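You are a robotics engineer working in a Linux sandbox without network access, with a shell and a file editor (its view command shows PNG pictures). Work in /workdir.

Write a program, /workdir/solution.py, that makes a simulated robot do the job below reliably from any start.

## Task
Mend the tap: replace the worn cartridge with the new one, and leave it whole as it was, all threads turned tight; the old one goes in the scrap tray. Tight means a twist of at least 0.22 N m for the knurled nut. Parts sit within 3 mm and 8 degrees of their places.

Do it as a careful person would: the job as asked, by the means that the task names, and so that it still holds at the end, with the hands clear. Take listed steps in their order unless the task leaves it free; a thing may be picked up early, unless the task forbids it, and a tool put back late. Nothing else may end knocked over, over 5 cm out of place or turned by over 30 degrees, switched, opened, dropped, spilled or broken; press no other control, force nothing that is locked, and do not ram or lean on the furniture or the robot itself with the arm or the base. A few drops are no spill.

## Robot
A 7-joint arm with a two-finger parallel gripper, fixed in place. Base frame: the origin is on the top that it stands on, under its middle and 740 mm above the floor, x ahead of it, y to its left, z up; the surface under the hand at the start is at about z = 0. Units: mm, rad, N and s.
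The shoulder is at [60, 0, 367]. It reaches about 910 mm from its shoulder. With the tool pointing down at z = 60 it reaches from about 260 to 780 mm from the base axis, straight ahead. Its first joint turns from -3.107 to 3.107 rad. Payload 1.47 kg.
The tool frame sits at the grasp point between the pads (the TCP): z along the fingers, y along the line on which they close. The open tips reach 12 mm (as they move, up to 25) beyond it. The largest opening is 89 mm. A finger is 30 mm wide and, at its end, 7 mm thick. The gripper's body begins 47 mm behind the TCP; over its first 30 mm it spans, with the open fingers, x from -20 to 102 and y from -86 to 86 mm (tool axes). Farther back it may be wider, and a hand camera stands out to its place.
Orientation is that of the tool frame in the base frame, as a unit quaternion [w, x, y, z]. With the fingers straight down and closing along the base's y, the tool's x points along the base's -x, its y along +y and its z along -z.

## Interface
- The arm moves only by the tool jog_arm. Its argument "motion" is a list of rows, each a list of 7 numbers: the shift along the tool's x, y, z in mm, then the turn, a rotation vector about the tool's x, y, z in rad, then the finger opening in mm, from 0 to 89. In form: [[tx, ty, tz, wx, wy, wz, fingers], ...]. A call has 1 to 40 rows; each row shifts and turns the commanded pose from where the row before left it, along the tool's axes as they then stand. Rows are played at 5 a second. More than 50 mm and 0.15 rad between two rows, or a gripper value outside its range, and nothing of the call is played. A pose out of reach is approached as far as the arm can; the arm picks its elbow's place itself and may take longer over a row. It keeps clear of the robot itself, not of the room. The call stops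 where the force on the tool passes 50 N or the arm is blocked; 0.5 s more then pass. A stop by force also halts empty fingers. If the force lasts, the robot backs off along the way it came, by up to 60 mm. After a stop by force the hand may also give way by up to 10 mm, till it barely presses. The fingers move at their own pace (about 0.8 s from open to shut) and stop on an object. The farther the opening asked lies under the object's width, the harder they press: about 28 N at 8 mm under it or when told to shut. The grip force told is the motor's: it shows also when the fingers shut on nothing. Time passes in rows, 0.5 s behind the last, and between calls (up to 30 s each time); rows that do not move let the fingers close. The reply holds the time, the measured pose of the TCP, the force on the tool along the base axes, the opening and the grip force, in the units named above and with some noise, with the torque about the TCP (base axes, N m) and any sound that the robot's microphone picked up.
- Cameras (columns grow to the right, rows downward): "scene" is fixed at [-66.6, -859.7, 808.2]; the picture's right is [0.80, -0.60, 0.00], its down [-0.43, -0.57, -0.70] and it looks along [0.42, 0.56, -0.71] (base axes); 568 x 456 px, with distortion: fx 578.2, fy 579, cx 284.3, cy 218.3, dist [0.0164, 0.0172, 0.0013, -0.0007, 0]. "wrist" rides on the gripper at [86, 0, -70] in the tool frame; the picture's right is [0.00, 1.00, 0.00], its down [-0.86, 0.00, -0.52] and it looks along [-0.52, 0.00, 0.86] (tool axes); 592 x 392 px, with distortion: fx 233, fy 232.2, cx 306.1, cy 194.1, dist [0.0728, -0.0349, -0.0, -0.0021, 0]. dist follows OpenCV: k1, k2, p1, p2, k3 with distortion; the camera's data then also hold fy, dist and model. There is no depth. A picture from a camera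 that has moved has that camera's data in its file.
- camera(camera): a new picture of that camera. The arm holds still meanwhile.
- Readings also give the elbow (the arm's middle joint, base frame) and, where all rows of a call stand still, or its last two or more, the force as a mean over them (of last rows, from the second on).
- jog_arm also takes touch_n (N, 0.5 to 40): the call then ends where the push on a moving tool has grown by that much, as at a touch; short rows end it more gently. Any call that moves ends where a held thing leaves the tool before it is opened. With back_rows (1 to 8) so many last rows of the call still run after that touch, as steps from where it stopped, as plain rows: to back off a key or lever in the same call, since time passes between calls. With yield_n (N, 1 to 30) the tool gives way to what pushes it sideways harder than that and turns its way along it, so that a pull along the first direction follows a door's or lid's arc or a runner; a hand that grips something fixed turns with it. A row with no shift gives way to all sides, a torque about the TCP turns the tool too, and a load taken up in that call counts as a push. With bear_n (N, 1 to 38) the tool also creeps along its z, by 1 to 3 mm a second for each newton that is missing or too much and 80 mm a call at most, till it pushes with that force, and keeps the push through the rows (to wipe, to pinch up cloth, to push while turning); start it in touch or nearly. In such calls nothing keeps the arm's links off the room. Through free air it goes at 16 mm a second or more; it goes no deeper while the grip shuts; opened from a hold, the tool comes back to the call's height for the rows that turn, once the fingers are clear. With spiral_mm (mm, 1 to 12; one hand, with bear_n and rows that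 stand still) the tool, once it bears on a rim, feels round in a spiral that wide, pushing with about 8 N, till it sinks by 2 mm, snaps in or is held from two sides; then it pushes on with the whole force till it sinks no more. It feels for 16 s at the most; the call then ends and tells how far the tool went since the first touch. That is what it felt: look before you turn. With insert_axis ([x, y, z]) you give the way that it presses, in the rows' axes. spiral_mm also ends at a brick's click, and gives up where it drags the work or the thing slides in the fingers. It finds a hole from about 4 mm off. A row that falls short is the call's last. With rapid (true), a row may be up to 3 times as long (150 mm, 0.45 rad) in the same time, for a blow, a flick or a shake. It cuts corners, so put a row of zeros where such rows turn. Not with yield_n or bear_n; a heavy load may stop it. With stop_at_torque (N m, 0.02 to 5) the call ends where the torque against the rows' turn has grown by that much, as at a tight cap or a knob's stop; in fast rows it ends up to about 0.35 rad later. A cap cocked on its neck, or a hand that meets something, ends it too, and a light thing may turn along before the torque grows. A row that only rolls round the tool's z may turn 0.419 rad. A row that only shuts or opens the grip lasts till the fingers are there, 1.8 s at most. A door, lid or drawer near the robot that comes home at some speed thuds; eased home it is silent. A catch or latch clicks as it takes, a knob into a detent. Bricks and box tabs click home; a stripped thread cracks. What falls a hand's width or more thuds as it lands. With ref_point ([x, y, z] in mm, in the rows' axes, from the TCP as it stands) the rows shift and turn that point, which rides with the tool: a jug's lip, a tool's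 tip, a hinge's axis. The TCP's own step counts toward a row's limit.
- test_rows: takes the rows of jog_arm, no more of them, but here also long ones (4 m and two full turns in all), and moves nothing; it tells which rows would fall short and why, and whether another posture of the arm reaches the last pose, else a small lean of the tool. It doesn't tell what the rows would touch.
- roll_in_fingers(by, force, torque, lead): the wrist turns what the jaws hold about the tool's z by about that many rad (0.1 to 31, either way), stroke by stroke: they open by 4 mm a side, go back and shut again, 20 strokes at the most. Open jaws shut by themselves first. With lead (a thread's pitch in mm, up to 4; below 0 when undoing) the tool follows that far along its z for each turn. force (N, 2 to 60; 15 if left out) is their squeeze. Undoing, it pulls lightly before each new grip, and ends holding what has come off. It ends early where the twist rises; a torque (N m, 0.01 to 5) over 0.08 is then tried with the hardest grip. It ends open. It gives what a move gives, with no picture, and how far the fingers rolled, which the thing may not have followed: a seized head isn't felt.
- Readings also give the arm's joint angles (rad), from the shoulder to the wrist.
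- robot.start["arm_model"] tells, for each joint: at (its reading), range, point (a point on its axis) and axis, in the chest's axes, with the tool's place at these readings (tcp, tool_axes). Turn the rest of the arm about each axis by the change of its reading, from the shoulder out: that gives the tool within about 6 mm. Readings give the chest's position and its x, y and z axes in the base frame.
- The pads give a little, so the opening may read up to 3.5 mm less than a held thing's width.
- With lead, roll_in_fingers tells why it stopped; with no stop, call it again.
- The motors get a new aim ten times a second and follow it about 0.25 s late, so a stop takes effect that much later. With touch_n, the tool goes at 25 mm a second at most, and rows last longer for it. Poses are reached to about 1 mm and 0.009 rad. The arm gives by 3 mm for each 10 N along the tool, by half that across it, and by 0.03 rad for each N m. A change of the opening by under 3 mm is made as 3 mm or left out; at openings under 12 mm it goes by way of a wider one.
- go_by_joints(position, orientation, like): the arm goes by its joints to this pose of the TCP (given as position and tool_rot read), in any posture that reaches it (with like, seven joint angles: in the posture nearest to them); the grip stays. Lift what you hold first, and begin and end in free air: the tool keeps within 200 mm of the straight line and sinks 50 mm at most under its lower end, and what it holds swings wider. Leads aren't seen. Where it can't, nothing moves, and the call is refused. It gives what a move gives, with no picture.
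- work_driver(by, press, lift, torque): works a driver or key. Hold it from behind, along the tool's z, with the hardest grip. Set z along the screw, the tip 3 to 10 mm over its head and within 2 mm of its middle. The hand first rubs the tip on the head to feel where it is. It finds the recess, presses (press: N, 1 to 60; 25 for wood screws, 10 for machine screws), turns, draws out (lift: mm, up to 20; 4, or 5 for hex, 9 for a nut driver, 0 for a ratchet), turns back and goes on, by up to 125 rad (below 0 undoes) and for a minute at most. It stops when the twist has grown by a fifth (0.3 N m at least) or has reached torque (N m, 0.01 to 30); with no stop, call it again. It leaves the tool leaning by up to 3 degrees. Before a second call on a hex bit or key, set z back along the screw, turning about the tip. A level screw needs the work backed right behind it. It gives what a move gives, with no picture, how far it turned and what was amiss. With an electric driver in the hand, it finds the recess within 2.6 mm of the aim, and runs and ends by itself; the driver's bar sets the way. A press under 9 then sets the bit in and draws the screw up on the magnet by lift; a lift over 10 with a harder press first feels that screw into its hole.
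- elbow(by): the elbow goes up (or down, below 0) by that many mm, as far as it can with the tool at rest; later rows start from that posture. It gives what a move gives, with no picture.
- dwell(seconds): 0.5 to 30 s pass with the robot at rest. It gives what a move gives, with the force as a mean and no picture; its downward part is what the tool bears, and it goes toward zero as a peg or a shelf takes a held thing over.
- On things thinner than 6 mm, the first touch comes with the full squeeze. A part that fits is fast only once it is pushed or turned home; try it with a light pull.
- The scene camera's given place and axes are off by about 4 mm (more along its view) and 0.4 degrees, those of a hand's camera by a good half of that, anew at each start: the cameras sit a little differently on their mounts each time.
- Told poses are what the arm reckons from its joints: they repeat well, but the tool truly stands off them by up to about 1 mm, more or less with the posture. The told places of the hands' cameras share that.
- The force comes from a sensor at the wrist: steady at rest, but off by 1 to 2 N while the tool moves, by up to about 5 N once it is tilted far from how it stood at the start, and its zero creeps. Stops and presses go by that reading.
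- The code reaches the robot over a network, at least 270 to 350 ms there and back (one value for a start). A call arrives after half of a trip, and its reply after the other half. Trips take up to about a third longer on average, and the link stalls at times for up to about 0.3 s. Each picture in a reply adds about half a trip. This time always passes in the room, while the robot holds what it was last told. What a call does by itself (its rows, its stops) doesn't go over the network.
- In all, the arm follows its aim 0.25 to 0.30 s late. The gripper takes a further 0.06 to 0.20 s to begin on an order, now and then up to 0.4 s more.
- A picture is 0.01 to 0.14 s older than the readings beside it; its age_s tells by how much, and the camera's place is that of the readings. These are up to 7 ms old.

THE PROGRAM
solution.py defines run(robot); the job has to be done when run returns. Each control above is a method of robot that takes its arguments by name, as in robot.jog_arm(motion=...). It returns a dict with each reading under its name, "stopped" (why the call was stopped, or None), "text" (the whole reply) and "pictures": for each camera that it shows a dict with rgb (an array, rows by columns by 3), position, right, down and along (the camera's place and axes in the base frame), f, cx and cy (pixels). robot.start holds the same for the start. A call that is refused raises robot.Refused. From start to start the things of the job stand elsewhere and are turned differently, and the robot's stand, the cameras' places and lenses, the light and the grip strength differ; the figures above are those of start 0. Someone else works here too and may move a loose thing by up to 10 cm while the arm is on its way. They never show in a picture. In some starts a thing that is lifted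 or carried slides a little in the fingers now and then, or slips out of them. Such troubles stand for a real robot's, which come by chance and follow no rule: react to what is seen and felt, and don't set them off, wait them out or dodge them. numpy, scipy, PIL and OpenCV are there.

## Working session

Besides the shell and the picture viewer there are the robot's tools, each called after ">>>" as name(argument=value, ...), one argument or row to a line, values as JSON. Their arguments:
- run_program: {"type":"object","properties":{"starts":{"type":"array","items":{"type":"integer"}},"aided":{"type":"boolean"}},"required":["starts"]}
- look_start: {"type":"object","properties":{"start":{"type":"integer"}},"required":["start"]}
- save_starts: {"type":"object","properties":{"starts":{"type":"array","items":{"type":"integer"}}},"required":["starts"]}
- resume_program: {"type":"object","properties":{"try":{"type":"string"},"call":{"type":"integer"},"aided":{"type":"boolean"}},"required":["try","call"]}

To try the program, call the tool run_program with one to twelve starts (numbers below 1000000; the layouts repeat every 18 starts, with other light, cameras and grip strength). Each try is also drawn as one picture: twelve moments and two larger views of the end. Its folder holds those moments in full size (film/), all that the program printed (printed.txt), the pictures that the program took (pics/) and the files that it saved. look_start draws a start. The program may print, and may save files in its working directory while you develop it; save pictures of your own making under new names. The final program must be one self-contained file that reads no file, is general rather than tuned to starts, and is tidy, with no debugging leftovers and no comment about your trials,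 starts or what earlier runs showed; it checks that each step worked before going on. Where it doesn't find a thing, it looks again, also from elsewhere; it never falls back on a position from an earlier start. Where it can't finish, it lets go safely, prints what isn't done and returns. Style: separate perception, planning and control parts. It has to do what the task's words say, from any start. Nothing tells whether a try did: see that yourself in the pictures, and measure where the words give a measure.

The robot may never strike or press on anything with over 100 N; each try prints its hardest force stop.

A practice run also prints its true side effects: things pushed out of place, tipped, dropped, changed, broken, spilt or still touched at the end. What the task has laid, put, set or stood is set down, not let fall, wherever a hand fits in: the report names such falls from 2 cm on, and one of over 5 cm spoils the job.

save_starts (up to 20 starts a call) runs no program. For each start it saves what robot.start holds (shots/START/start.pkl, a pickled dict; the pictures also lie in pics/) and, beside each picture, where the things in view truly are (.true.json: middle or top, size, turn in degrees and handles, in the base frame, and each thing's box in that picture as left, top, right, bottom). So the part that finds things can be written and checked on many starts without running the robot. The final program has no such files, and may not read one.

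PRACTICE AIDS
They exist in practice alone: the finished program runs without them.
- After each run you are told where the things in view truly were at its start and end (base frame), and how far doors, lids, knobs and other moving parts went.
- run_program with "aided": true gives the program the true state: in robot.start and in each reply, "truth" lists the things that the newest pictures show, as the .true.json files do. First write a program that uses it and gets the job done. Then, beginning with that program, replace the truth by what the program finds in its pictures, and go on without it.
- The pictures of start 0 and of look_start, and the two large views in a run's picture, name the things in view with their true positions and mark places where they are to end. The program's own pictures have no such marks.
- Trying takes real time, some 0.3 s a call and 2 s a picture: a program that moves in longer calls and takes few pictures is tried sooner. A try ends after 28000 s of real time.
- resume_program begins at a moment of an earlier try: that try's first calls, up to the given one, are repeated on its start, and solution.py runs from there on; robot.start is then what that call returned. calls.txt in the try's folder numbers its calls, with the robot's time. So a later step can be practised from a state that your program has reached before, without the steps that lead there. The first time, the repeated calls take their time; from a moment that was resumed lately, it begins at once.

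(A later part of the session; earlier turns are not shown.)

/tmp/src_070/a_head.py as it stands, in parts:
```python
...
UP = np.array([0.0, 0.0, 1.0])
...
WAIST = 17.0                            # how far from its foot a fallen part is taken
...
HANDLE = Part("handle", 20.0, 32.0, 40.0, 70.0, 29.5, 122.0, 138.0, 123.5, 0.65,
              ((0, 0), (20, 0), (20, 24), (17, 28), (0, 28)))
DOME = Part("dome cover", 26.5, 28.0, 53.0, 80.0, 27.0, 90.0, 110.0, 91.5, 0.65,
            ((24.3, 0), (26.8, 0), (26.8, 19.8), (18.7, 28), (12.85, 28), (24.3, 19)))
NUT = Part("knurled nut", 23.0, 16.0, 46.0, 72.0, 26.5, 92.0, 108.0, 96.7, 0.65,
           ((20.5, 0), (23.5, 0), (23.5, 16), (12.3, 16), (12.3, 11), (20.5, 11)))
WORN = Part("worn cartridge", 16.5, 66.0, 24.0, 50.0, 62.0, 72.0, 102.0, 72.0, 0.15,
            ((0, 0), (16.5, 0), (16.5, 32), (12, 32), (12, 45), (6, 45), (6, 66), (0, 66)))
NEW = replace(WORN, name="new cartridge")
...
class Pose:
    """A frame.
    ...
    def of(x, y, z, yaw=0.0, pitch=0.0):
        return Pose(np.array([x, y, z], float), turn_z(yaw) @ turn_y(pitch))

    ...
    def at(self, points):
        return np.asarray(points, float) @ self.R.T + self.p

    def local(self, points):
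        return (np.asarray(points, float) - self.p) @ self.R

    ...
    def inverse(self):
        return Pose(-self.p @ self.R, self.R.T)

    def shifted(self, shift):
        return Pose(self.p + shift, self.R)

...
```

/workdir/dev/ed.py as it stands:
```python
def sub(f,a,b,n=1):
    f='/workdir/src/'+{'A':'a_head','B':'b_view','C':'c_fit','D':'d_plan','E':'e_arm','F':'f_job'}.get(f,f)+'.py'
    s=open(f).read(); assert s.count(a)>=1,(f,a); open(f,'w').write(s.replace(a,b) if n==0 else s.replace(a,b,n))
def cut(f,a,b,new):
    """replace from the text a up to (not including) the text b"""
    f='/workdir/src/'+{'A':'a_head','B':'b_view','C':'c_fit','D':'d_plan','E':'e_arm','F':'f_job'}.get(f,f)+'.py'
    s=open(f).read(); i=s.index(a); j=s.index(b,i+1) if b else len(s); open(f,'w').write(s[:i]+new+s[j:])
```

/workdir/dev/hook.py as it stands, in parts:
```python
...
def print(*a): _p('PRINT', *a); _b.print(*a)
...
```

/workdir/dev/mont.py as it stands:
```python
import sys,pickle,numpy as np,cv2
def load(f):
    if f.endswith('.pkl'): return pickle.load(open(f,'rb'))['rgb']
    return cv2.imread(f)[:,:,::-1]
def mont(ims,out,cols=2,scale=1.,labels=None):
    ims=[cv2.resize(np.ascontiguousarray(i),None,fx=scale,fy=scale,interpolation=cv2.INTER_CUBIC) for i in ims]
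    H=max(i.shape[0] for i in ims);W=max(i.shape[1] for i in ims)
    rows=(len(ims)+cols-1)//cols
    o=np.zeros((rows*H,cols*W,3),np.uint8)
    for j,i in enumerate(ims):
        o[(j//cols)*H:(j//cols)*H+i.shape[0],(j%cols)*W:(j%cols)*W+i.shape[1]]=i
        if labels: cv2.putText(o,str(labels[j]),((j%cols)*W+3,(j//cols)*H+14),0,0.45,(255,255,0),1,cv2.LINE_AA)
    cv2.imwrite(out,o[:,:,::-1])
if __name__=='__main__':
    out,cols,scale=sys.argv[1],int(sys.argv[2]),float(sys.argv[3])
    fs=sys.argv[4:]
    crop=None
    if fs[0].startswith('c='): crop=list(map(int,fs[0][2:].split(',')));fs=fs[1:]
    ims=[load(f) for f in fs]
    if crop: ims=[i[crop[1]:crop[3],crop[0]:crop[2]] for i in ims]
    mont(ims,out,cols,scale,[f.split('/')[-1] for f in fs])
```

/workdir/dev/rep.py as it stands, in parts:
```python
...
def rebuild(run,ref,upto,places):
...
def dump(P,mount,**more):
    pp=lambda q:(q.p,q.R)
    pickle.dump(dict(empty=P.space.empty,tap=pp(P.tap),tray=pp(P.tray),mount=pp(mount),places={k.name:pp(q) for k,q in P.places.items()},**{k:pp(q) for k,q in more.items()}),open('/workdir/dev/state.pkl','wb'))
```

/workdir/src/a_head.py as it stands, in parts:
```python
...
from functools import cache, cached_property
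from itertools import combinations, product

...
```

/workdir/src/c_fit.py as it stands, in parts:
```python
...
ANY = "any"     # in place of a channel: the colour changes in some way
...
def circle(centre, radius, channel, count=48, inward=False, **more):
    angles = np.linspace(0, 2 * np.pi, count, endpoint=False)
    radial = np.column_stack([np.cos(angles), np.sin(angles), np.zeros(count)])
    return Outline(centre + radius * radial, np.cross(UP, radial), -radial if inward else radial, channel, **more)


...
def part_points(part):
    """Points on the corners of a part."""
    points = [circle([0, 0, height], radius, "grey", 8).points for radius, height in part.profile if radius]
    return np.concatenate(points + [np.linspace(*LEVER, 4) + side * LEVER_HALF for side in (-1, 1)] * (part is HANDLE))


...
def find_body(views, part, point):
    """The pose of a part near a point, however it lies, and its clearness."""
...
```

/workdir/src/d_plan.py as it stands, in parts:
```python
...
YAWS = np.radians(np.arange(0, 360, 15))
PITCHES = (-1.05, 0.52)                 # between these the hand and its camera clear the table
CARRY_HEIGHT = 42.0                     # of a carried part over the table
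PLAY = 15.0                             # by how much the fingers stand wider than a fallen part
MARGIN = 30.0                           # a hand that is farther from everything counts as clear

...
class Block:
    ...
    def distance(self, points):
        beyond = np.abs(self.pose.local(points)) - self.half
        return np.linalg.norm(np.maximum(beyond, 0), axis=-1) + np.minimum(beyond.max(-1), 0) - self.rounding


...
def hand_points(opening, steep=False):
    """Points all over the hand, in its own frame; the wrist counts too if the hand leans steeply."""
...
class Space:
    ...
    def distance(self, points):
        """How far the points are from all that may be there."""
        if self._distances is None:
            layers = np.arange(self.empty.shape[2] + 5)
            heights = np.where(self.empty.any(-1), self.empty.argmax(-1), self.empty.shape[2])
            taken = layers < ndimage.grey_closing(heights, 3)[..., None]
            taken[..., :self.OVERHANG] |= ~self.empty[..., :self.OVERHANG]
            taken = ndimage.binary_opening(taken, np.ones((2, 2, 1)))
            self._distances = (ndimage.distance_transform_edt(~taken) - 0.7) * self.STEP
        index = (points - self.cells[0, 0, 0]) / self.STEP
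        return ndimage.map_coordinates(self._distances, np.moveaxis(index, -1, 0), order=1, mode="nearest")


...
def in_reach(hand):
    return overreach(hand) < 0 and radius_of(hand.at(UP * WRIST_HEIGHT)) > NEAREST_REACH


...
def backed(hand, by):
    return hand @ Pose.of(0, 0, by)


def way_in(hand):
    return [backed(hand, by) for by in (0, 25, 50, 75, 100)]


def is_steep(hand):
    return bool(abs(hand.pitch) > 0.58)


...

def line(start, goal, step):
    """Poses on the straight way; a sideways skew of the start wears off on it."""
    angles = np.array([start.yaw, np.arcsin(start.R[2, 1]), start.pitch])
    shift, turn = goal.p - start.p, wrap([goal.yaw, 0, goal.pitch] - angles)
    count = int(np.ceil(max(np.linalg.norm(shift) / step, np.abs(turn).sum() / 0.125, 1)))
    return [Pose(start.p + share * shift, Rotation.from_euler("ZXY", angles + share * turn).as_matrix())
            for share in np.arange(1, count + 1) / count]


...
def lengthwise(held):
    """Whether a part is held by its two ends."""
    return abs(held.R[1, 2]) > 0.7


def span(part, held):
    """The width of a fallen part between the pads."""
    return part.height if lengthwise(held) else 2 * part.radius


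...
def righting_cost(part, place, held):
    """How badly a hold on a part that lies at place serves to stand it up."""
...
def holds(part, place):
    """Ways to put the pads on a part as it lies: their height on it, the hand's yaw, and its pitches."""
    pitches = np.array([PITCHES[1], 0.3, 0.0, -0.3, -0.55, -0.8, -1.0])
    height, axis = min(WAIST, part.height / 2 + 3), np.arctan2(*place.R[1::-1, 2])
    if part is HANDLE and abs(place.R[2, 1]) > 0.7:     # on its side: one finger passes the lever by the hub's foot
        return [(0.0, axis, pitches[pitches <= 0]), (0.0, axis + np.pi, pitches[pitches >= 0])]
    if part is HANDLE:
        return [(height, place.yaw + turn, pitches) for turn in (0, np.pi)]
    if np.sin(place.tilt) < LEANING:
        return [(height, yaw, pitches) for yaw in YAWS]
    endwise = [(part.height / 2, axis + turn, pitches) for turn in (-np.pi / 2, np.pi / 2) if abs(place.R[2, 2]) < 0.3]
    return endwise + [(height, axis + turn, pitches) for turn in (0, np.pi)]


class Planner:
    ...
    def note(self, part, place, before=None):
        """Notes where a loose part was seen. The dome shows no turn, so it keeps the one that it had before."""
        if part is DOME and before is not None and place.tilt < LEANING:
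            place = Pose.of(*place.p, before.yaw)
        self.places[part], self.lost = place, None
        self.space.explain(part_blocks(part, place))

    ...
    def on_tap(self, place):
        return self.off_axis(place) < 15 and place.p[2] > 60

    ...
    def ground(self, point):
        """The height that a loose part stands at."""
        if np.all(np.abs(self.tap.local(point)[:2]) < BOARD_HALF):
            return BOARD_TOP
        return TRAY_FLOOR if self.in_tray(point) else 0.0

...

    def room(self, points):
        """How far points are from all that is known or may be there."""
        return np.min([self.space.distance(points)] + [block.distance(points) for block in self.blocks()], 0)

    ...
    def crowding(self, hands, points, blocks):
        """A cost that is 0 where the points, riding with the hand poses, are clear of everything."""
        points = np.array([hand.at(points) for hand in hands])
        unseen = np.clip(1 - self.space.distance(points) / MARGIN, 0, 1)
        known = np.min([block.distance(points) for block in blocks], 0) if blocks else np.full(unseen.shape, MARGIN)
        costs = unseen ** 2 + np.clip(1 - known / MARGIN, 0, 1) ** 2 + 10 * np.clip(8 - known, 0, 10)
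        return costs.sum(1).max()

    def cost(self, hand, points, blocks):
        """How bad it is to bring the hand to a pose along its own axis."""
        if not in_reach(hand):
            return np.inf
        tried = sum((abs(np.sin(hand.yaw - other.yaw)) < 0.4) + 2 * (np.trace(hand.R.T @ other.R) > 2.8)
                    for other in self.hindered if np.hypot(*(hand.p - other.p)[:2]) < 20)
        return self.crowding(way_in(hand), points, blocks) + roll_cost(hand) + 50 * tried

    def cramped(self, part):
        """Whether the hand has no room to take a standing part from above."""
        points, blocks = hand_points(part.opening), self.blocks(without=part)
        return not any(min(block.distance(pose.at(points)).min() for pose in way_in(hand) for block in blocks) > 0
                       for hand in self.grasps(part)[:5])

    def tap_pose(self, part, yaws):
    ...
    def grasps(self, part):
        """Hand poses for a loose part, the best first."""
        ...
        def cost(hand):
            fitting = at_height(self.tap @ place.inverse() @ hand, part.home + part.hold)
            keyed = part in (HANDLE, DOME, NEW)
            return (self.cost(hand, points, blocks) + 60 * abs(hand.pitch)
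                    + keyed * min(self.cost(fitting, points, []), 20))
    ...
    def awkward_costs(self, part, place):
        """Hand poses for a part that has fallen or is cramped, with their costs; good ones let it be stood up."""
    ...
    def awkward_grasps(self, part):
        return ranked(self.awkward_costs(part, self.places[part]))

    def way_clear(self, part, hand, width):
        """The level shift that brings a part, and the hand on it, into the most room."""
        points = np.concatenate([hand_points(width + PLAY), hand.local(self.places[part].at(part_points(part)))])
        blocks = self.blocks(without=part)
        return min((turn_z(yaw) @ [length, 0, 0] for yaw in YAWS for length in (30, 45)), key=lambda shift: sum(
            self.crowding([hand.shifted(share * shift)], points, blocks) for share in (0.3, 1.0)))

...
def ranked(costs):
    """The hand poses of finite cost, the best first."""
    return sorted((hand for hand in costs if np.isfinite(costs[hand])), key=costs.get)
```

View /workdir/runs/076_start1007/film.png

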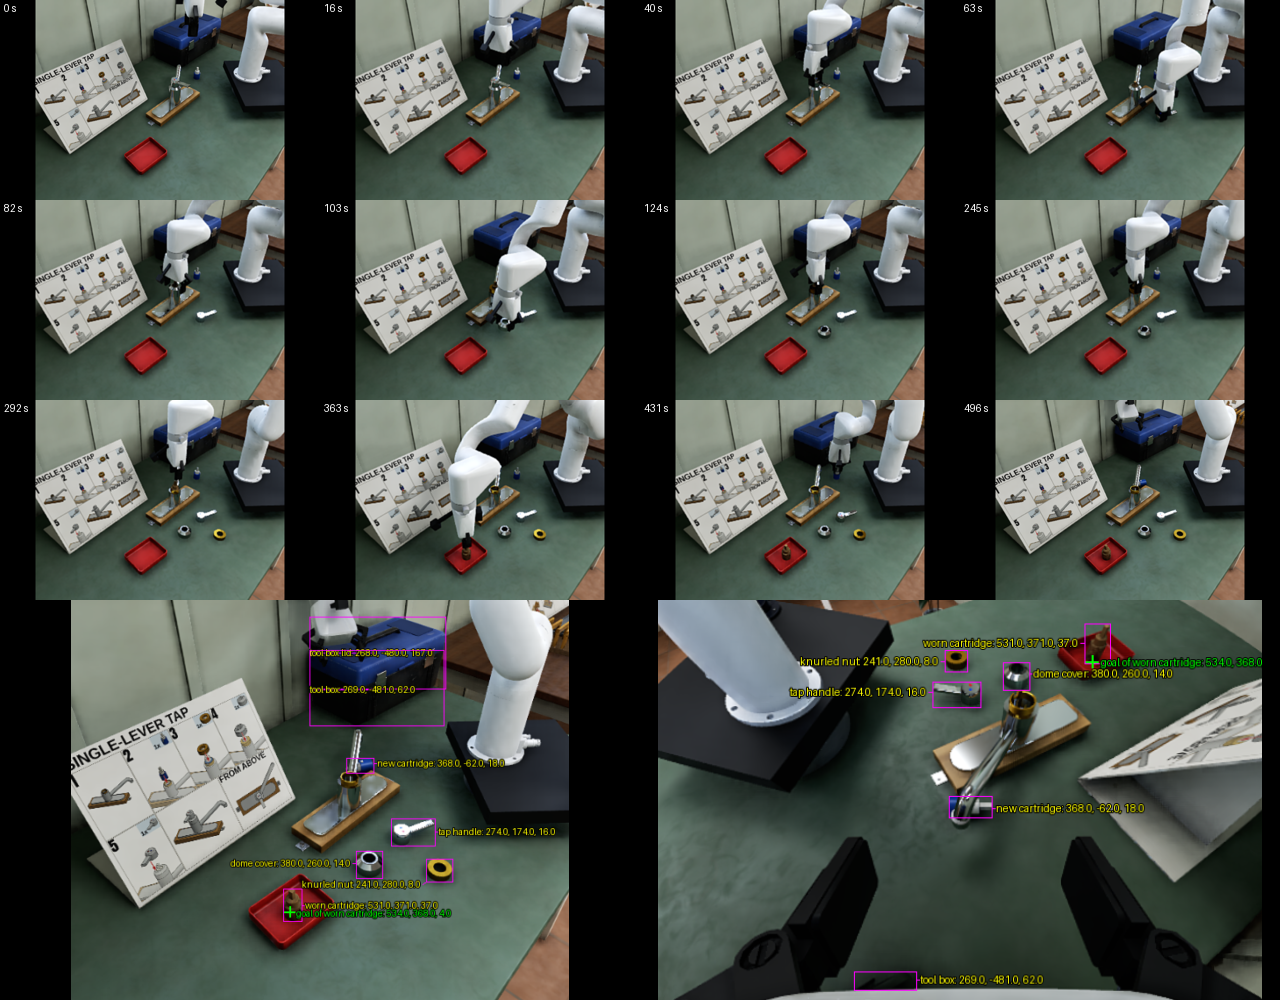

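```bash
cd /workdir && cat dev/rep.py; cat dev/strip.py; ls runs/076_start1007 runs/076_start1007/pics | head -120 | tr '\n' ' '; tail -45 runs/076_start1007/calls.txt | tr '\n' ';'
```

```text
exec(open('dev/lib.py').read())
from PIL import Image
class Rep:
    def __init__(s,run):
        s.run=run; s.files=sorted(glob.glob('runs/%s/pics/*.png'%run))
        d=s.raw(s.files[1]); 
        # start pose: fingers down
        s.mount0=None
    def raw(s,f):
        d=json.load(open(f[:-4]+'.json')); d['rgb']=np.asarray(Image.open(f).convert('RGB')); return d
    def view(s,n,told_mount,mount):
        f=glob.glob('runs/%s/pics/%03d_*.png'%(s.run,n))[0]; d=s.raw(f); c=told_camera(d)
        if 'scene' in f: return View(d,c)
        hand=c@told_mount.inverse(); return View(d,hand@mount,hand)
def survey(run,told):
    r=Rep(run); ns=[int(f.split('/')[-1][:3]) for f in r.files[2:8]]
    scene=r.view(ns[0],told,told); board=find_board(scene); views=[r.view(n,told,told) for n in ns[1:]]
    dots,score=find_dots(views[-2:],board.p,45,HANDLE.home+DOT_HEIGHT)
    flipped=abs(wrap(dots.yaw-board.yaw))>np.pi/2
    tap,mount,support=calibrate(views,Pose.of(*dots.p[:2],0,board.yaw+np.pi*flipped),told)
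    return r,tap,mount,scene,views
def told_of(run):
    d=L(glob.glob('runs/%s/002_*.pkl'%run)[0]); return Pose(*d['hand']).inverse()@told_camera(d)
def rebuild(run,ref,upto,places):
    told=told_of(ref); r,tap,mount,scene,views=survey(run,told)
    P=Planner(); P.tap=tap; P.tray=find_tray(scene); P.places={p:P.home(p) for p in (HANDLE,DOME,NUT,WORN)}
    for v in [scene]+views: P.space.carve(v,tap)
    P.space.explain(P.blocks())
    for f in r.files[8:]:
        n=int(f.split('/')[-1][:3])
        if n<=upto:
            v=r.view(n,told,mount)
            if v.hand and v.hand.p[2]>130: P.space.carve(v,tap)
    P.places=places; P.space.explain(P.blocks())
    return P,(lambda n:r.view(n,told,mount)),mount
def dump(P,mount,**more):
    pp=lambda q:(q.p,q.R)
    pickle.dump(dict(empty=P.space.empty,tap=pp(P.tap),tray=pp(P.tray),mount=pp(mount),places={k.name:pp(q) for k,q in P.places.items()},**{k:pp(q) for k,q in more.items()}),open('/workdir/dev/state.pkl','wb'))
exec(open('dev/rep.py').read())
run,ref,a,b=sys.argv[1:5]
told=told_of(ref)
r,tap,mount,scene,views=survey(run,told); print(tap.p,mount.p)
ims=[]
for f in r.files[int(a):int(b)]:
    n=int(f.split('/')[-1][:3]); v=r.view(n,told,mount)
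    if v.hand is None: continue
    print(n,v.hand.p.round(),np.degrees([v.hand.yaw,v.hand.pitch]).round(),end=' | ')
    im=cv2.resize(v.rgb.astype(np.uint8),None,fx=.5,fy=.5,interpolation=cv2.INTER_AREA); cv2.putText(im,str(n),(5,20),0,.7,(255,255,0),2); ims.append(im)
while len(ims)%5: ims.append(ims[0]*0)
Image.fromarray(np.vstack([np.hstack(ims[i:i+5]) for i in range(0,len(ims),5)])).save('/tmp/m.png')
runs/076_start1007: calls.txt film film.png pics printed.txt solution.py  runs/076_start1007/pics: 000_scene.json 000_scene.png 000_wrist.json 000_wrist.png 001_scene.json 001_scene.png 003_wrist.json 003_wrist.png 006_wrist.json 006_wrist.png 008_wrist.json 008_wrist.png 011_wrist.json 011_wrist.png 014_wrist.json 014_wrist.png 023_wrist.json 023_wrist.png 033_wrist.json 033_wrist.png 038_wrist.json 038_wrist.png 053_wrist.json 053_wrist.png 063_wrist.json 063_wrist.png 068_wrist.json 068_wrist.png 088_wrist.json 088_wrist.png 091_wrist.json 091_wrist.png 098_wrist.json 098_wrist.png 103_wrist.json 103_wrist.png 117_wrist.json 117_wrist.png 134_wrist.json 134_wrist.png 141_wrist.json 141_wrist.png 145_wrist.json 145_wrist.png 151_wrist.json 151_wrist.png 153_wrist.json 153_wrist.png 155_wrist.json 155_wrist.png 158_wrist.json 158_wrist.png 161_wrist.json 161_wrist.png 164_wrist.json 164_wrist.png 168_wrist.json 168_wrist.png 170_wrist.json 170_wrist.png 172_wrist.json 172_wrist.png 176_wrist.json 176_wrist.png 185_wrist.json 185_wrist.png 188_wrist.json 188_wrist.png 190_wrist.json 190_wrist.png 192_wrist.json 192_wrist.png 194_wrist.json 194_wrist.png 133 409.6 s jog_arm;134 409.9 s camera;135 411.8 s test_rows;136 413.5 s jog_arm;137 421.8 s jog_arm;138 422.1 s camera;139 424.8 s jog_arm;140 425.2 s camera;141 428.6 s jog_arm;142 429.0 s camera;143 431.4 s jog_arm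;144 432.7 s jog_arm;145 433.0 s camera;146 435.5 s jog_arm;147 438.1 s test_rows;148 440.4 s jog_arm;149 441.8 s jog_arm;150 443.3 s jog_arm;151 444.5 s jog_arm;152 446.2 s jog_arm;153 450.2 s jog_arm;154 450.5 s camera;155 456.0 s jog_arm;156 456.4 s camera;157 458.8 s jog_arm;158 459.2 s camera;159 464.9 s jog_arm;160 465.2 s camera;161 470.8 s jog_arm;162 471.2 s camera;163 475.2 s test_rows;164 476.7 s jog_arm;165 480.6 s jog_arm;166 481.9 s jog_arm;167 483.3 s jog_arm;168 484.4 s jog_arm;169 485.5 s jog_arm;170 486.6 s jog_arm;171 487.8 s jog_arm;172 488.9 s jog_arm;173 490.0 s jog_arm;174 491.1 s jog_arm;175 493.4 s jog_arm;176 494.4 s jog_arm;177 495.7 s jog_arm;
```

```bash
cd /workdir && cat dev/lib.py | head -40; python3 dev/strip.py 076_start1007 075_start330 24 40
```

```text
import pickle,json,time,sys,glob,re
sys.path.insert(0,'dev')
from mont import mont
exec(''.join(open(f).read() for f in sorted(glob.glob('src/[a-d]_*.py'))))
np.set_printoptions(precision=2,suppress=True,linewidth=200)
def L(f): return pickle.load(open(f,'rb'))
NOM=Pose(np.array([85.6,0.2,70.6]),Rotation.from_rotvec(np.radians([109.7,-109.7,-30.57])).as_matrix())
def V(f,mount=None):
    d=L(f)
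    if d['rgb'].ndim<3: d['rgb']=cv2.imdecode(d['rgb'],1)
    hand=Pose(*d['hand']) if 'hand' in d else Pose(d['tcp'],d['R']*[1,-1,-1])
    cam=hand@mount if mount is not None else Pose(*d['camera']) if 'camera' in d else told_camera(d) if d['f']>400 else hand@NOM
    v=View(d,cam,hand); v.truth={t['name']:t for t in d.get('truth') or []}; v.d=d; v.f=f
    return v
def show(view,pose,outlines,size=70,scale=4,edges=None,centre=None):
    c=view.project(pose.at(np.mean(np.concatenate([o.points for o in outlines]),0)) if centre is None else centre).round().astype(int)
    M=np.array([[scale,0,-(c[0]-size)*scale],[0,scale,-(c[1]-size)*scale]],float)
    im=cv2.warpAffine(view.rgb.astype(np.uint8),M,(2*size*scale,2*size*scale),flags=cv2.INTER_CUBIC)
    for o in outlines:
        for p in view.project(pose.at(o.points)): cv2.circle(im,tuple(np.round((M@[*p,1])*16).astype(int)),16,(255,0,255),-1,cv2.LINE_AA,4)
    if edges is not None:
        for p,w in zip(edges.pixels,edges.weights):
            if w>0: cv2.circle(im,tuple(np.round((M@[*p,1])*16).astype(int)),14,(0,255,255),-1,cv2.LINE_AA,4)
    return im
PARTS={'tap handle':HANDLE,'dome cover':DOME,'knurled nut':NUT,'worn cartridge':WORN,'new cartridge':NEW}
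def true(v,part):
    t=v.truth.get([k for k in PARTS if PARTS[k] is part][0])
    if not t: return None
    c=np.array(t['centre'],float); y=np.radians(t['yaw']-90); f=np.array([np.cos(y),np.sin(y),0])
    c-=f*(27.5 if part is HANDLE else 1.5 if part in CARTRIDGES else 0); c[2]-=part.height/2
    return Pose.of(*c,y)
def pic(run,n): return V(glob.glob('runs/%s/%03d_*.pkl'%(run,n))[0])
def planner(run,upto,tray=None):
    P=Planner(); d=pic(run,upto).d; P.tap=Pose(*d['tap'])
    P.places={p:Pose(*d['places'][p.name]) for p in PARTS.values() if p.name in d['places']}
    P.tray=tray or find_tray(pic(run,1))
    for n in range(1,upto):
        v=pic(run,n)
        if n==1 or v.hand.p[2]>130: P.space.carve(v,P.tap)
        if n==6: P.space.explain(P.blocks()+[b for p in (HANDLE,DOME) for b in part_blocks(p,P.home(p))]+part_blocks(NEW,true(pic(run,1),NEW) or true(pic(run,2),NEW)))
[405.86  89.64   0.  ] [81.75 -0.05 68.83]
155 [539. 377. 110.] [38. -0.] | 158 [511. 370. 110.] [170.  -0.] | 161 [ 266. -128.  192.] [-32.  -0.] | 164 [336. -83. 190.] [-147.   -1.] | 168 [ 268. -128.  149.] [80. -0.] | 170 [ 268. -128.  114.] [80. -0.] | 172 [ 268. -128.   62.] [80.  0.] | 176 [ 268. -128.   62.] [80.  0.] | 185 [326. -56. 200.] [-12.   0.] | 188 [325. -56. 200.] [-138.   -0.] | 190 [336. -73. 165.] [-144.    0.] | 192 [365. -67. 158.] [-13.   0.] | 194 [341. -49. 158.] [120.  -0.] | 
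```

View /tmp/m.png

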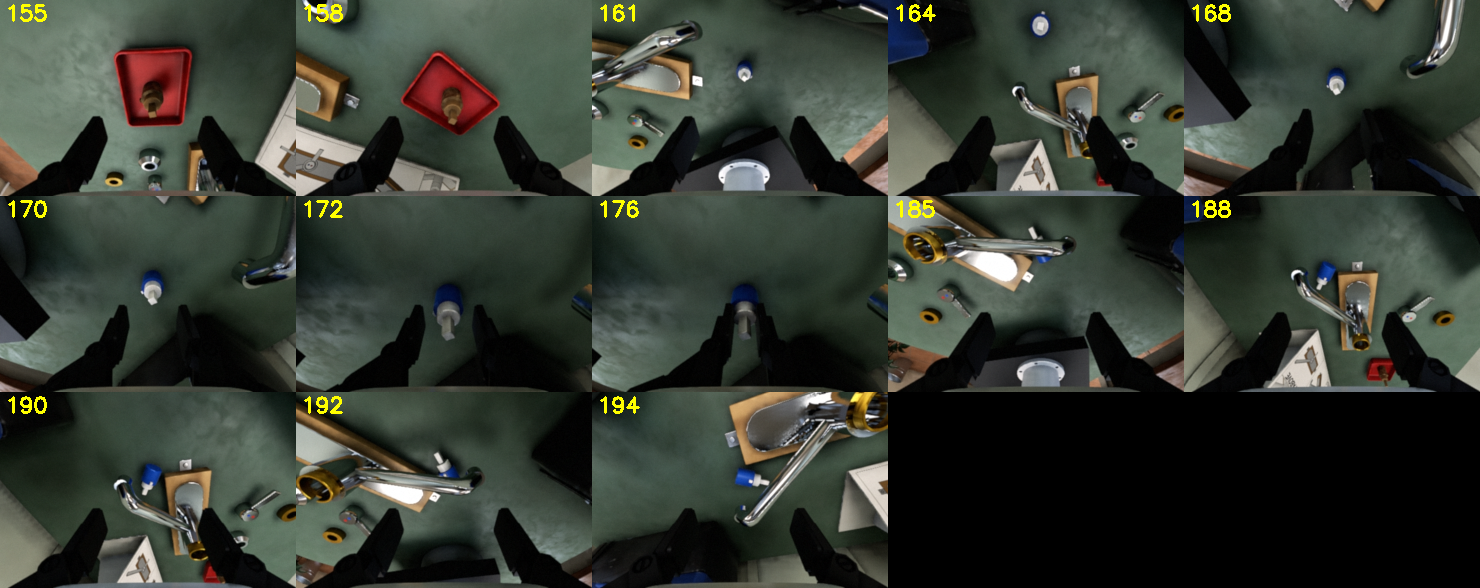

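```bash
cd /workdir && cat > /tmp/a.py <<'E'
exec(open('dev/rep.py').read())
pl={HANDLE:Pose.of(300,181,0,np.radians(196)),DOME:Pose.of(380,260,0),NUT:Pose.of(241,280,0),WORN:Pose.of(531,371,4)}
P,view,mount=rebuild('076_start1007','075_start330',194,pl)
vs=[view(n) for n in (190,192,194)]
place,sc=find_body(vs,NEW,np.array([360.,-65,0])); print(place.p,place.R[:,2],sc)
P.note(NEW,place); dump(P,mount)
pickle.dump((P.space.empty,),open('/tmp/e.pkl','wb'))
costs=P.awkward_costs(NEW,place)
blocks=P.blocks(without=NEW)
for h in ranked(costs)[:16]:
    held=h.inverse()@place; pts=hand_points(span(NEW,held)+PLAY,is_steep(h))
    W=np.array([q.at(pts) for q in way_in(h)+[backed(h,130)]])
    un=P.space.distance(W); kn=np.min([b.distance(W) for b in blocks],0)
    print(h.p.round(),'yaw %4.0f pitch %3.0f'%tuple(np.degrees([h.yaw,h.pitch])),'cost %.0f'%costs[h],'right %.0f'%righting_cost(NEW,place,held),'len',lengthwise(held),'unseen min',un.min(1).round(),'n<0',(un<0).sum(1),'known',kn.min(1).round())
d=P.space.distance(np.zeros((1,3))); H=((P.space._distances<0).sum(-1)*12).astype(float)
im=cv2.applyColorMap(np.clip(H/350*255,0,255).astype(np.uint8),cv2.COLORMAP_TURBO)[::-1,::-1,::-1]
im=cv2.resize(np.ascontiguousarray(im),None,fx=6,fy=6,interpolation=cv2.INTER_NEAREST)
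def px(p): return (int((900-p[1])/2),int((960-p[0])/2))
h=ranked(costs)[0]
for p in backed(h,115).at(hand_points(50,True)): cv2.circle(im,px(p),1,(255,255,255),-1)
cv2.circle(im,px(place.p),5,(255,0,255),-1); cv2.circle(im,px(P.tap.p),5,(255,255,0),-1); cv2.circle(im,px([282,-423]),5,(0,0,0),-1)
Image.fromarray(im).save('/tmp/m.png')
E
python3 /tmp/a.py
```

```text
[335.22 -69.87  15.59] [0.96 0.27 0.01] 0.6238945810564662
[371. -76.  26.] yaw  105 pitch -57 cost 1192 right 35 len True unseen min [-8. -8. -8. -8. -8. -8.] n<0 [567 624 676 753 848 932] known [-4. 18. 25. 27. 38. 61.]
[370. -74.  28.] yaw  105 pitch -46 cost 1386 right 35 len True unseen min [-8. -8. -8. -8. -8. -8.] n<0 [335 401 432 477 475 450] known [-7.  3. 12. 14. 24. 48.]
[369. -70.  31.] yaw  -75 pitch  30 cost 1415 right 35 len True unseen min [-7. -8. -8. -8. -8. -8.] n<0 [ 3 11 26 30 29 39] known [-10.  -7.   5.   7.  11.  30.]
[370. -70.  31.] yaw  105 pitch -32 cost 1432 right 35 len True unseen min [-7. -8. -8. -8. -8. -8.] n<0 [ 3  8 16 19 20 23] known [-8. -8.  6.  7. 12. 32.]
[368. -66.  33.] yaw  -75 pitch  17 cost 1777 right 35 len True unseen min [ 3. -3. -6.  3. -2. -8.] n<0 [0 2 1 0 1 3] known [ -9. -10.   1.   7.  10.  27.]
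[368. -66.  33.] yaw  105 pitch -17 cost 1816 right 35 len True unseen min [39. 35. 34. 35. 35. 35.] n<0 [0 0 0 0 0 0] known [ -9. -10.   1.   7.  10.  27.]
[366. -61.  25.] yaw -165 pitch -57 cost 1903 right 5 len False unseen min [-8. -8. -8. -8. -8. -8.] n<0 [304 437 569 688 792 897] known [-11.  -3.   8.  21.  25.  45.]
[367. -61.  34.] yaw  -75 pitch  -0 cost 2018 right 35 len True unseen min [22. 22. 30. 49. 57. 57.] n<0 [0 0 0 0 0 0] known [-7. -9.  0. 15. 15. 29.]
[367. -61.  34.] yaw  105 pitch  -0 cost 2139 right 35 len True unseen min [ 73.  76.  87.  98. 109. 109.] n<0 [0 0 0 0 0 0] known [-7. -9.  0. 15. 15. 29.]
[366. -56.  33.] yaw  -75 pitch -17 cost 2175 right 35 len True unseen min [ 49.  61.  78.  99. 113. 121.] n<0 [0 0 0 0 0 0] known [ -9. -11.   5.   6.  10.  35.]
[365. -52.  31.] yaw  105 pitch  30 cost 2328 right 35 len True unseen min [103. 103.  99.  99.  99. 105.] n<0 [0 0 0 0 0 0] known [-9. -9. -3. -4.  1. 29.]
[365. -52.  31.] yaw  -75 pitch -32 cost 2347 right 35 len True unseen min [ 78.  97.  98.  97.  98. 103.] n<0 [0 0 0 0 0 0] known [-10.  -9.  -5.  -5.  -0.  28.]
[366. -56.  33.] yaw  105 pitch  17 cost 2362 right 35 len True unseen min [105. 108. 107. 108. 113. 125.] n<0 [0 0 0 0 0 0] known [ -9. -11.   5.   6.  10.  35.]
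[364. -62.  28.] yaw -165 pitch -46 cost 2768 right 35 len False unseen min [-8. -8. -8. -8. -8. -8.] n<0 [102 172 254 333 383 406] known [-7. -8. -5.  9. 11. 34.]
[346. -67.  33.] yaw -165 pitch  17 cost 2977 right 35 len False unseen min [48. 39. 39. 38. 44. 63.] n<0 [0 0 0 0 0 0] known [-10.  -8.  -5.  -5.   1.  23.]
[346. -67.  33.] yaw   15 pitch -17 cost 3050 right 35 len False unseen min [61. 57. 57. 62. 75. 88.] n<0 [0 0 0 0 0 0] known [-10.  -8.  -5.  -5.   1.  23.]
```

View /tmp/m.png

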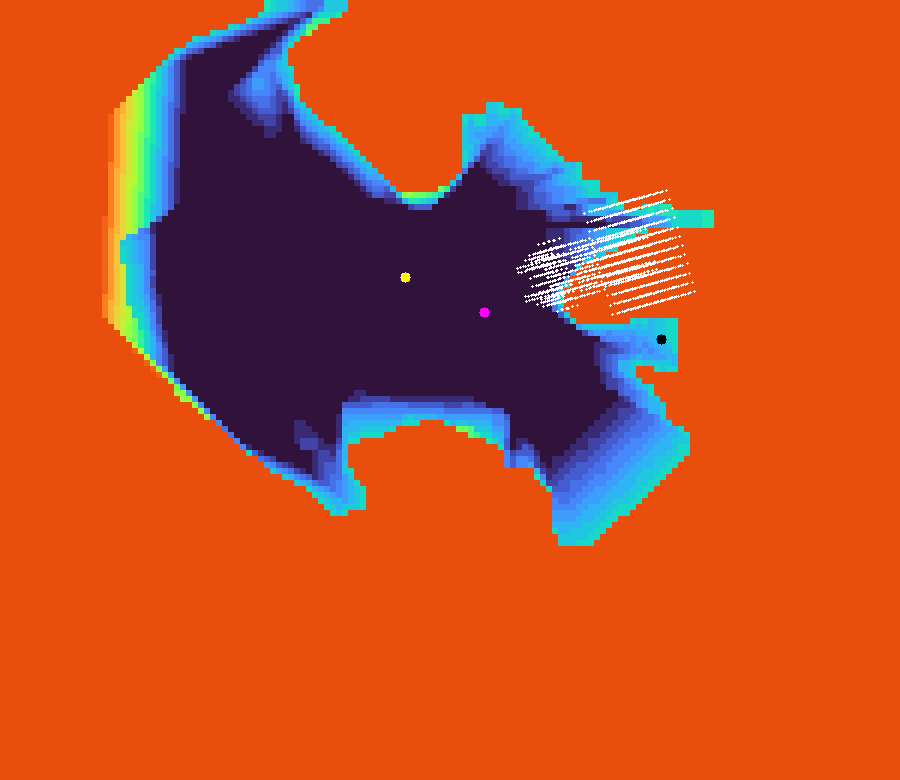

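```bash
cd /workdir && python3 - <<'E'
exec(open('/workdir/dev/ed.py').read())
sub('D','''PITCHES = (-1.05, 0.52)                 # between these the hand and its camera clear the table
''','''PITCHES = (-1.05, 0.52)                 # between these the hand and its camera clear the table
SLANTS = np.array([0.52, 0.3, 0.0, -0.3, -0.55, -0.8, -1.0])    # the pitches that are tried
''')
sub('D','''MARGIN = 30.0 ''','''TRESPASS = 25.0                         # the hand goes no deeper into room that was not seen empty
MARGIN = 30.0 ''')
sub('D','''        """How far the points are from all that may be there."""''','''        """How far the points are from all that may be there; below 0, how deep they are in it."""''')
sub('D','''            self._distances = (ndimage.distance_transform_edt(~taken) - 0.7) * self.STEP
''','''            outside, inside = map(ndimage.distance_transform_edt, (~taken, taken))
            self._distances = (outside - (inside - 1).clip(0) - 0.7) * self.STEP
''')
sub('D','''    pitches = np.array([PITCHES[1], 0.3, 0.0, -0.3, -0.55, -0.8, -1.0])
''','')
sub('D','''[(0.0, axis, pitches[pitches <= 0]), (0.0, axis + np.pi, pitches[pitches >= 0])]''','''[(0.0, axis, SLANTS[SLANTS <= 0]), (0.0, axis + np.pi, SLANTS[SLANTS >= 0])]''')
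sub('D','''place.yaw + turn, pitches) for''','''place.yaw + turn, SLANTS) for''')
sub('D','''[(height, yaw, pitches) for yaw in YAWS]''','''[(height, yaw, SLANTS) for yaw in YAWS]''')
sub('D','''axis + turn, pitches) for''','''axis + turn, SLANTS) for''',0)
sub('D','''def line(start, goal, step):''','''def leeway(hands, points, things):
    """How near the points, riding with the hand poses, come to any of the things."""
    points = np.array([hand.at(points) for hand in hands])
    return min(thing.distance(points).min() for thing in things)


def line(start, goal, step):''')
sub('D','''        unseen = np.clip(1 - self.space.distance(points) / MARGIN, 0, 1)
        known = np.min([block.distance(points) for block in blocks], 0) if blocks else np.full(unseen.shape, MARGIN)
        costs = unseen ** 2 + np.clip(1 - known / MARGIN, 0, 1) ** 2 + 10 * np.clip(8 - known, 0, 10)
        return costs.sum(1).max()
''','''        unseen = self.space.distance(points)
        known = np.min([block.distance(points) for block in blocks], 0) if blocks else np.full(unseen.shape, MARGIN)
        near = np.clip(1 - np.array([unseen, known]) / MARGIN, 0, 1) ** 2
        return (near.sum(0) + 10 * np.clip(8 - known, 0, 10) + 3 * np.clip(-8 - unseen, 0, 30)).sum(1).max()
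''')
sub('D','''        if not in_reach(hand):
            return np.inf
''','''        if not in_reach(hand) or leeway(way_in(hand), points, [self.space]) < -TRESPASS:
            return np.inf
''')
sub('D','''        return not any(min(block.distance(pose.at(points)).min() for pose in way_in(hand) for block in blocks) > 0
                       for hand in self.grasps(part)[:5])
''','''        return not any(leeway(way_in(hand), points, blocks) > 0 for hand in self.grasps(part)[:5])
''')
sub('D','''    def way_clear(self, part, hand, width):''','''    def boxed_in(self, part):
        """Whether even the best hold on a loose part leaves no room for the hand behind its fingertips."""
        place, things = self.places[part], self.blocks(without=part) + [self.space]
        for hand in self.awkward_grasps(part)[:1]:
            points = hand_points(span(part, hand.inverse() @ place) + PLAY, is_steep(hand))
            return not self.on_tap(place) and leeway(way_in(hand), points[points[:, 2] > 15], things) < 0
        return True

    def pushes(self, part):
        """Poses of the shut hand behind a part, each with a shift that pushes it into more room; the best first."""
        place, things = self.places[part], self.blocks(without=part) + [self.space]
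        middle, lengths = place.at(UP * WAIST), np.arange(0, 71, 10)
        shifts, costs = {}, {}
        for way in circle(np.zeros(3), 1.0, ANY, 12).points:
            track = middle + np.outer(lengths, way)
            low, high = np.min([thing.distance(np.array([track, track + 80 * UP])) for thing in things], 0).clip(0, 80)
            gains = np.where(np.minimum.accumulate(low) > 8, low + high - low[0] - high[0], 0)
            behind = middle - way * (20 + np.max((middle - place.at(part_points(part))) @ way))
            for yaw, pitch in product(YAWS[::2], SLANTS) if gains.max() > 10 else ():
                hand = backed(Pose.of(*behind[:2], self.ground(middle) + 6 + 12 * abs(np.sin(pitch)), yaw, pitch), 25)
                points, steps = hand_points(0, is_steep(hand)), [hand.shifted(way * (8 + by)) for by in lengths]
                if in_reach(hand) and leeway(way_in(hand), points, things) > 0:
                    count = len(list(takewhile(lambda end: in_reach(end) and leeway([end], points, things) > 0, steps)))
                    if gains[:count].max(initial=0) > 10:
                        shifts[hand] = way * (8 + lengths[gains[:count].argmax()])
                        costs[hand] = self.cost(hand, points, things[:-1]) / 10 + 10 * abs(pitch) - gains[:count].max()
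        return {hand: shifts[hand] for hand in ranked(costs)}

    def way_clear(self, part, hand, width):''')
sub('A','from itertools import combinations, product','from itertools import combinations, product, takewhile')
E
cat > /tmp/a.py <<'E'
exec(open('dev/rep.py').read())
pl={HANDLE:Pose.of(300,181,0,np.radians(196)),DOME:Pose.of(380,260,0),NUT:Pose.of(241,280,0),WORN:Pose.of(531,371,4)}
P,view,mount=rebuild('076_start1007','075_start330',194,pl)
vs=[view(n) for n in (190,192,194)]
place,sc=find_body(vs,NEW,np.array([360.,-65,0])); print(place.p,place.R[:,2],sc)
P.note(NEW,place)
pp=lambda q:(q.p,q.R)
dump(P,mount)
for it in range(3):
    t=time.time(); b=P.boxed_in(NEW); costs=P.awkward_costs(NEW,P.places[NEW]); print('boxed',b,time.time()-t,[(h.p.round(),np.degrees([h.yaw,h.pitch]).round(),round(costs[h])) for h in ranked(costs)[:3]])
    if not b: break
    t=time.time(); ps=P.pushes(NEW); print(len(ps),time.time()-t)
    for h in list(ps)[:6]: print(h.p.round(),np.degrees([h.yaw,h.pitch]).round(),ps[h])
    if not ps: break
    s=next(iter(ps.values())); P.places[NEW]=P.places[NEW].shifted(s*(1-8/np.linalg.norm(s)))
E
python3 /tmp/a.py
```

```text
[335.22 -69.87  15.59] [0.96 0.27 0.01] 0.6238945810564662
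boxed True 0.3236873149871826 [(array([370., -70.,  31.]), array([105., -32.]), 1436), (array([368., -66.,  33.]), array([-75.,  17.]), 1777), (array([368., -66.,  33.]), array([105., -17.]), 1816)]
0 3.556281805038452
```

```bash
cd /workdir && cat >> /tmp/a.py <<'E'
part=NEW; things=P.blocks(without=part)+[P.space]; middle,lengths=place.at(UP*WAIST),np.arange(0,71,10)
for way in circle(np.zeros(3),1.0,ANY,12).points:
    track=middle+np.outer(lengths,way)
    low,high=np.min([t.distance(np.array([track,track+80*UP])) for t in things],0).clip(0,80)
    gains=np.where(np.minimum.accumulate(low)>8,low+high-low[0]-high[0],0)
    behind=middle-way*(20+np.max((middle-place.at(part_points(part)))@way))
    best=[]
    for yaw,pitch in product(YAWS,SLANTS):
        hand=backed(Pose.of(*behind[:2],6+12*abs(np.sin(pitch)),yaw,pitch),25); pts=hand_points(0,is_steep(hand))
        if in_reach(hand):
            ls=[leeway(way_in(hand),pts,things)]+[leeway([hand.shifted(way*(8+by))],pts,things) for by in (10,20,30,40)]
            best.append((min(ls[:3]),np.round(ls),round(np.degrees(yaw)),pitch))
    print(way[:2],gains.round(),behind.round(),max(best,key=lambda b:b[0])[1:])
print(P.tap.local(place.p),P.tap.local(place.at(UP*66)), np.degrees(P.tap.yaw))
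E
python3 /tmp/a.py | tail -13
```

```text
[1. 0.] [ 0.  3. 10. 22. 35. 50. 66. 82.] [311. -65.  16.] (array([-4., -6., -6., -5., -5.]), 45, np.float64(-0.8))
[0.87 0.5 ] [ 0. -3. -3. -1.  5. 13. 21. 30.] [316. -86.  16.] (array([19.,  8., -1., -6., -8.]), 210, np.float64(0.52))
[0.5  0.87] [  0.  -7. -14. -21. -23. -26. -29. -31.] [ 330. -103.   16.] (array([23.,  7., -1., -3., -6.]), 210, np.float64(0.52))
[0. 1.] [  0.  -9. -17.   0.   0.   0.   0.   0.] [ 352. -106.   16.] (array([ 5.,  1., -3., -4., -8.]), 195, np.float64(0.52))
[-0.5   0.87] [ 0. -8.  0.  0.  0.  0.  0.  0.] [ 371. -100.   16.] (array([-6., -6., -4.,  2.,  1.]), 180, np.float64(0.52))
[-0.87  0.5 ] [ 0. -4.  0.  0.  0.  0.  0.  0.] [402. -95.  16.] (array([ -6.,  10.,   1.,  -6., -10.]), 0, np.float64(0.52))
[-1.  0.] [ 0. -0.  4. 14. 27. 43. 59. 75.] [420. -65.  16.] (array([ 8.,  1., -3., -8., -0.]), 165, np.float64(-0.55))
[-0.87 -0.5 ] [ 0.  3.  6. 15. 27. 42. 59. 76.] [411. -31.  16.] (array([ 1., 21., 14.,  7., -0.]), 345, np.float64(0.52))
[-0.5  -0.87] [ 0.  4.  5. 11. 22. 37. 54. 71.] [381. -14.  16.] (array([-2., -1., -4., -7., -8.]), 165, np.float64(-0.55))
[-0. -1.] [ 0.  5.  4. 11. 20. 29. 42. 55.] [352. -25.  16.] (array([ -9.,  -8.,  -7., -17., -26.]), 90, np.float64(-0.55))
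[ 0.5  -0.87] [ 0.  8. 11. 18. 31. 39. 51. 64.] [331. -30.  16.] (array([-11.,  -4.,  -4.,  -2.,  -8.]), 45, np.float64(-0.8))
[ 0.87 -0.5 ] [ 0.  8. 19. 32. 47. 63. 75. 85.] [314. -43.  16.] (array([-1., -3.,  1., -3., -4.]), 45, np.float64(-0.8))
[-63.03 162.66  15.59] [-95.49 105.19  16.08] 134.9329988428144
```

```bash
cd /workdir && python3 - <<'E'
exec(open('/workdir/dev/ed.py').read())
cut('D','''    def pushes(self, part):''','''    def way_clear(self''','''    def push_gains(self, part, way):
        """How much room a part gains beside and over it, for each of the lengths that it may be pushed along a way."""
        track = self.places[part].at(UP * WAIST) + np.outer(PUSHES, way)
        low, high = self.room(np.array([track, track + 80 * UP]), without=part).clip(0, 80)
        return np.where(np.minimum.accumulate(low) > 8, low + high - low[0] - high[0], 0)

    def pushes(self, part):
        """Poses of the shut hand behind a part, each with a shift that pushes it into more room; the best first."""
        place, blocks = self.places[part], self.blocks(without=part)
        middle, shifts, costs = place.at(UP * WAIST), {}, {}

        def free(hand):
            return in_reach(hand) and leeway([hand], hand_points(0, is_steep(hand)), blocks + [self.space]) > -2
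        for way in circle(np.zeros(3), 1.0, ANY, 12).points:
            gains = self.push_gains(part, way)
            tip = middle - way * (20 + np.max((middle - place.at(part_points(part))) @ way))
            for yaw, pitch in product(YAWS, [0.65, *SLANTS]) if gains.max() > 10 else ():
                hand = backed(Pose.of(*tip[:2], self.ground(middle) + 6 + 12 * abs(np.sin(pitch)), yaw, pitch), 25)
                ends = (hand.shifted(way * (8 + length)) for length in PUSHES)
                reached = gains[:len(list(takewhile(free, ends)))]
                if reached.max(initial=0) > 10 and all(map(free, way_in(hand))):
                    shifts[hand] = way * (8 + PUSHES[reached.argmax()])
                    costs[hand] = self.cost(hand, hand_points(0, is_steep(hand)), blocks) / 30 - reached.max()
        return {hand: shifts[hand] for hand in ranked(costs)}

''')
sub('D','''TRESPASS = 25.0 ''','''PUSHES = np.arange(0, 71, 10)           # how far a part that is boxed in may be pushed
TRESPASS = 25.0 ''')
sub('D','''    def room(self, points):
        """How far points are from all that is known or may be there."""
        return np.min([self.space.distance(points)] + [block.distance(points) for block in self.blocks()], 0)''','''    def room(self, points, without=None):
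        """How far points are from all that is known or may be there."""
        return np.min([thing.distance(points) for thing in self.blocks(without) + [self.space]], 0)''')
E
python3 /tmp/a.py | head -24
```

```text
[335.22 -69.87  15.59] [0.96 0.27 0.01] 0.6238945810564662
boxed True 0.35880565643310547 [(array([370., -70.,  31.]), array([105., -32.]), 1436), (array([368., -66.,  33.]), array([-75.,  17.]), 1777), (array([368., -66.,  33.]), array([105., -17.]), 1816)]
2 2.2772176265716553
[423. -34.  34.] [-15.  30.] [-41.57 -24.     0.  ]
[300. -76.  33.] [-135.   37.] [28.  0.  0.]
boxed False 0.2420496940612793 [(array([312., -87.,  33.]), array([-165.,   17.]), 49), (array([312., -87.,  33.]), array([ 15., -17.]), 991), (array([328., -66.,  26.]), array([-75., -57.]), 1525)]
[1. 0.] [ 0.  3. 10. 22. 35. 50. 66. 82.] [311. -65.  16.] (array([-4., -6., -6., -5., -5.]), 45, np.float64(-0.8))
[0.87 0.5 ] [ 0. -3. -3. -1.  5. 13. 21. 30.] [316. -86.  16.] (array([19.,  8., -1., -6., -8.]), 210, np.float64(0.52))
[0.5  0.87] [  0.  -7. -14. -21. -23. -26. -29. -31.] [ 330. -103.   16.] (array([23.,  7., -1., -3., -6.]), 210, np.float64(0.52))
[0. 1.] [  0.  -9. -17.   0.   0.   0.   0.   0.] [ 352. -106.   16.] (array([ 5.,  1., -3., -4., -8.]), 195, np.float64(0.52))
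[-0.5   0.87] [ 0. -8.  0.  0.  0.  0.  0.  0.] [ 371. -100.   16.] (array([-6., -6., -4.,  2.,  1.]), 180, np.float64(0.52))
[-0.87  0.5 ] [ 0. -4.  0.  0.  0.  0.  0.  0.] [402. -95.  16.] (array([ -6.,  10.,   1.,  -6., -10.]), 0, np.float64(0.52))
[-1.  0.] [ 0. -0.  4. 14. 27. 43. 59. 75.] [420. -65.  16.] (array([ 8.,  1., -3., -8., -0.]), 165, np.float64(-0.55))
[-0.87 -0.5 ] [ 0.  3.  6. 15. 27. 42. 59. 76.] [411. -31.  16.] (array([ 1., 21., 14.,  7., -0.]), 345, np.float64(0.52))
[-0.5  -0.87] [ 0.  4.  5. 11. 22. 37. 54. 71.] [381. -14.  16.] (array([-2., -1., -4., -7., -8.]), 165, np.float64(-0.55))
[-0. -1.] [ 0.  5.  4. 11. 20. 29. 42. 55.] [352. -25.  16.] (array([ -9.,  -8.,  -7., -17., -26.]), 90, np.float64(-0.55))
[ 0.5  -0.87] [ 0.  8. 11. 18. 31. 39. 51. 64.] [331. -30.  16.] (array([-11.,  -4.,  -4.,  -2.,  -8.]), 45, np.float64(-0.8))
[ 0.87 -0.5 ] [ 0.  8. 19. 32. 47. 63. 75. 85.] [314. -43.  16.] (array([-1., -3.,  1., -3., -4.]), 45, np.float64(-0.8))
[-63.03 162.66  15.59] [-95.49 105.19  16.08] 134.9329988428144
```

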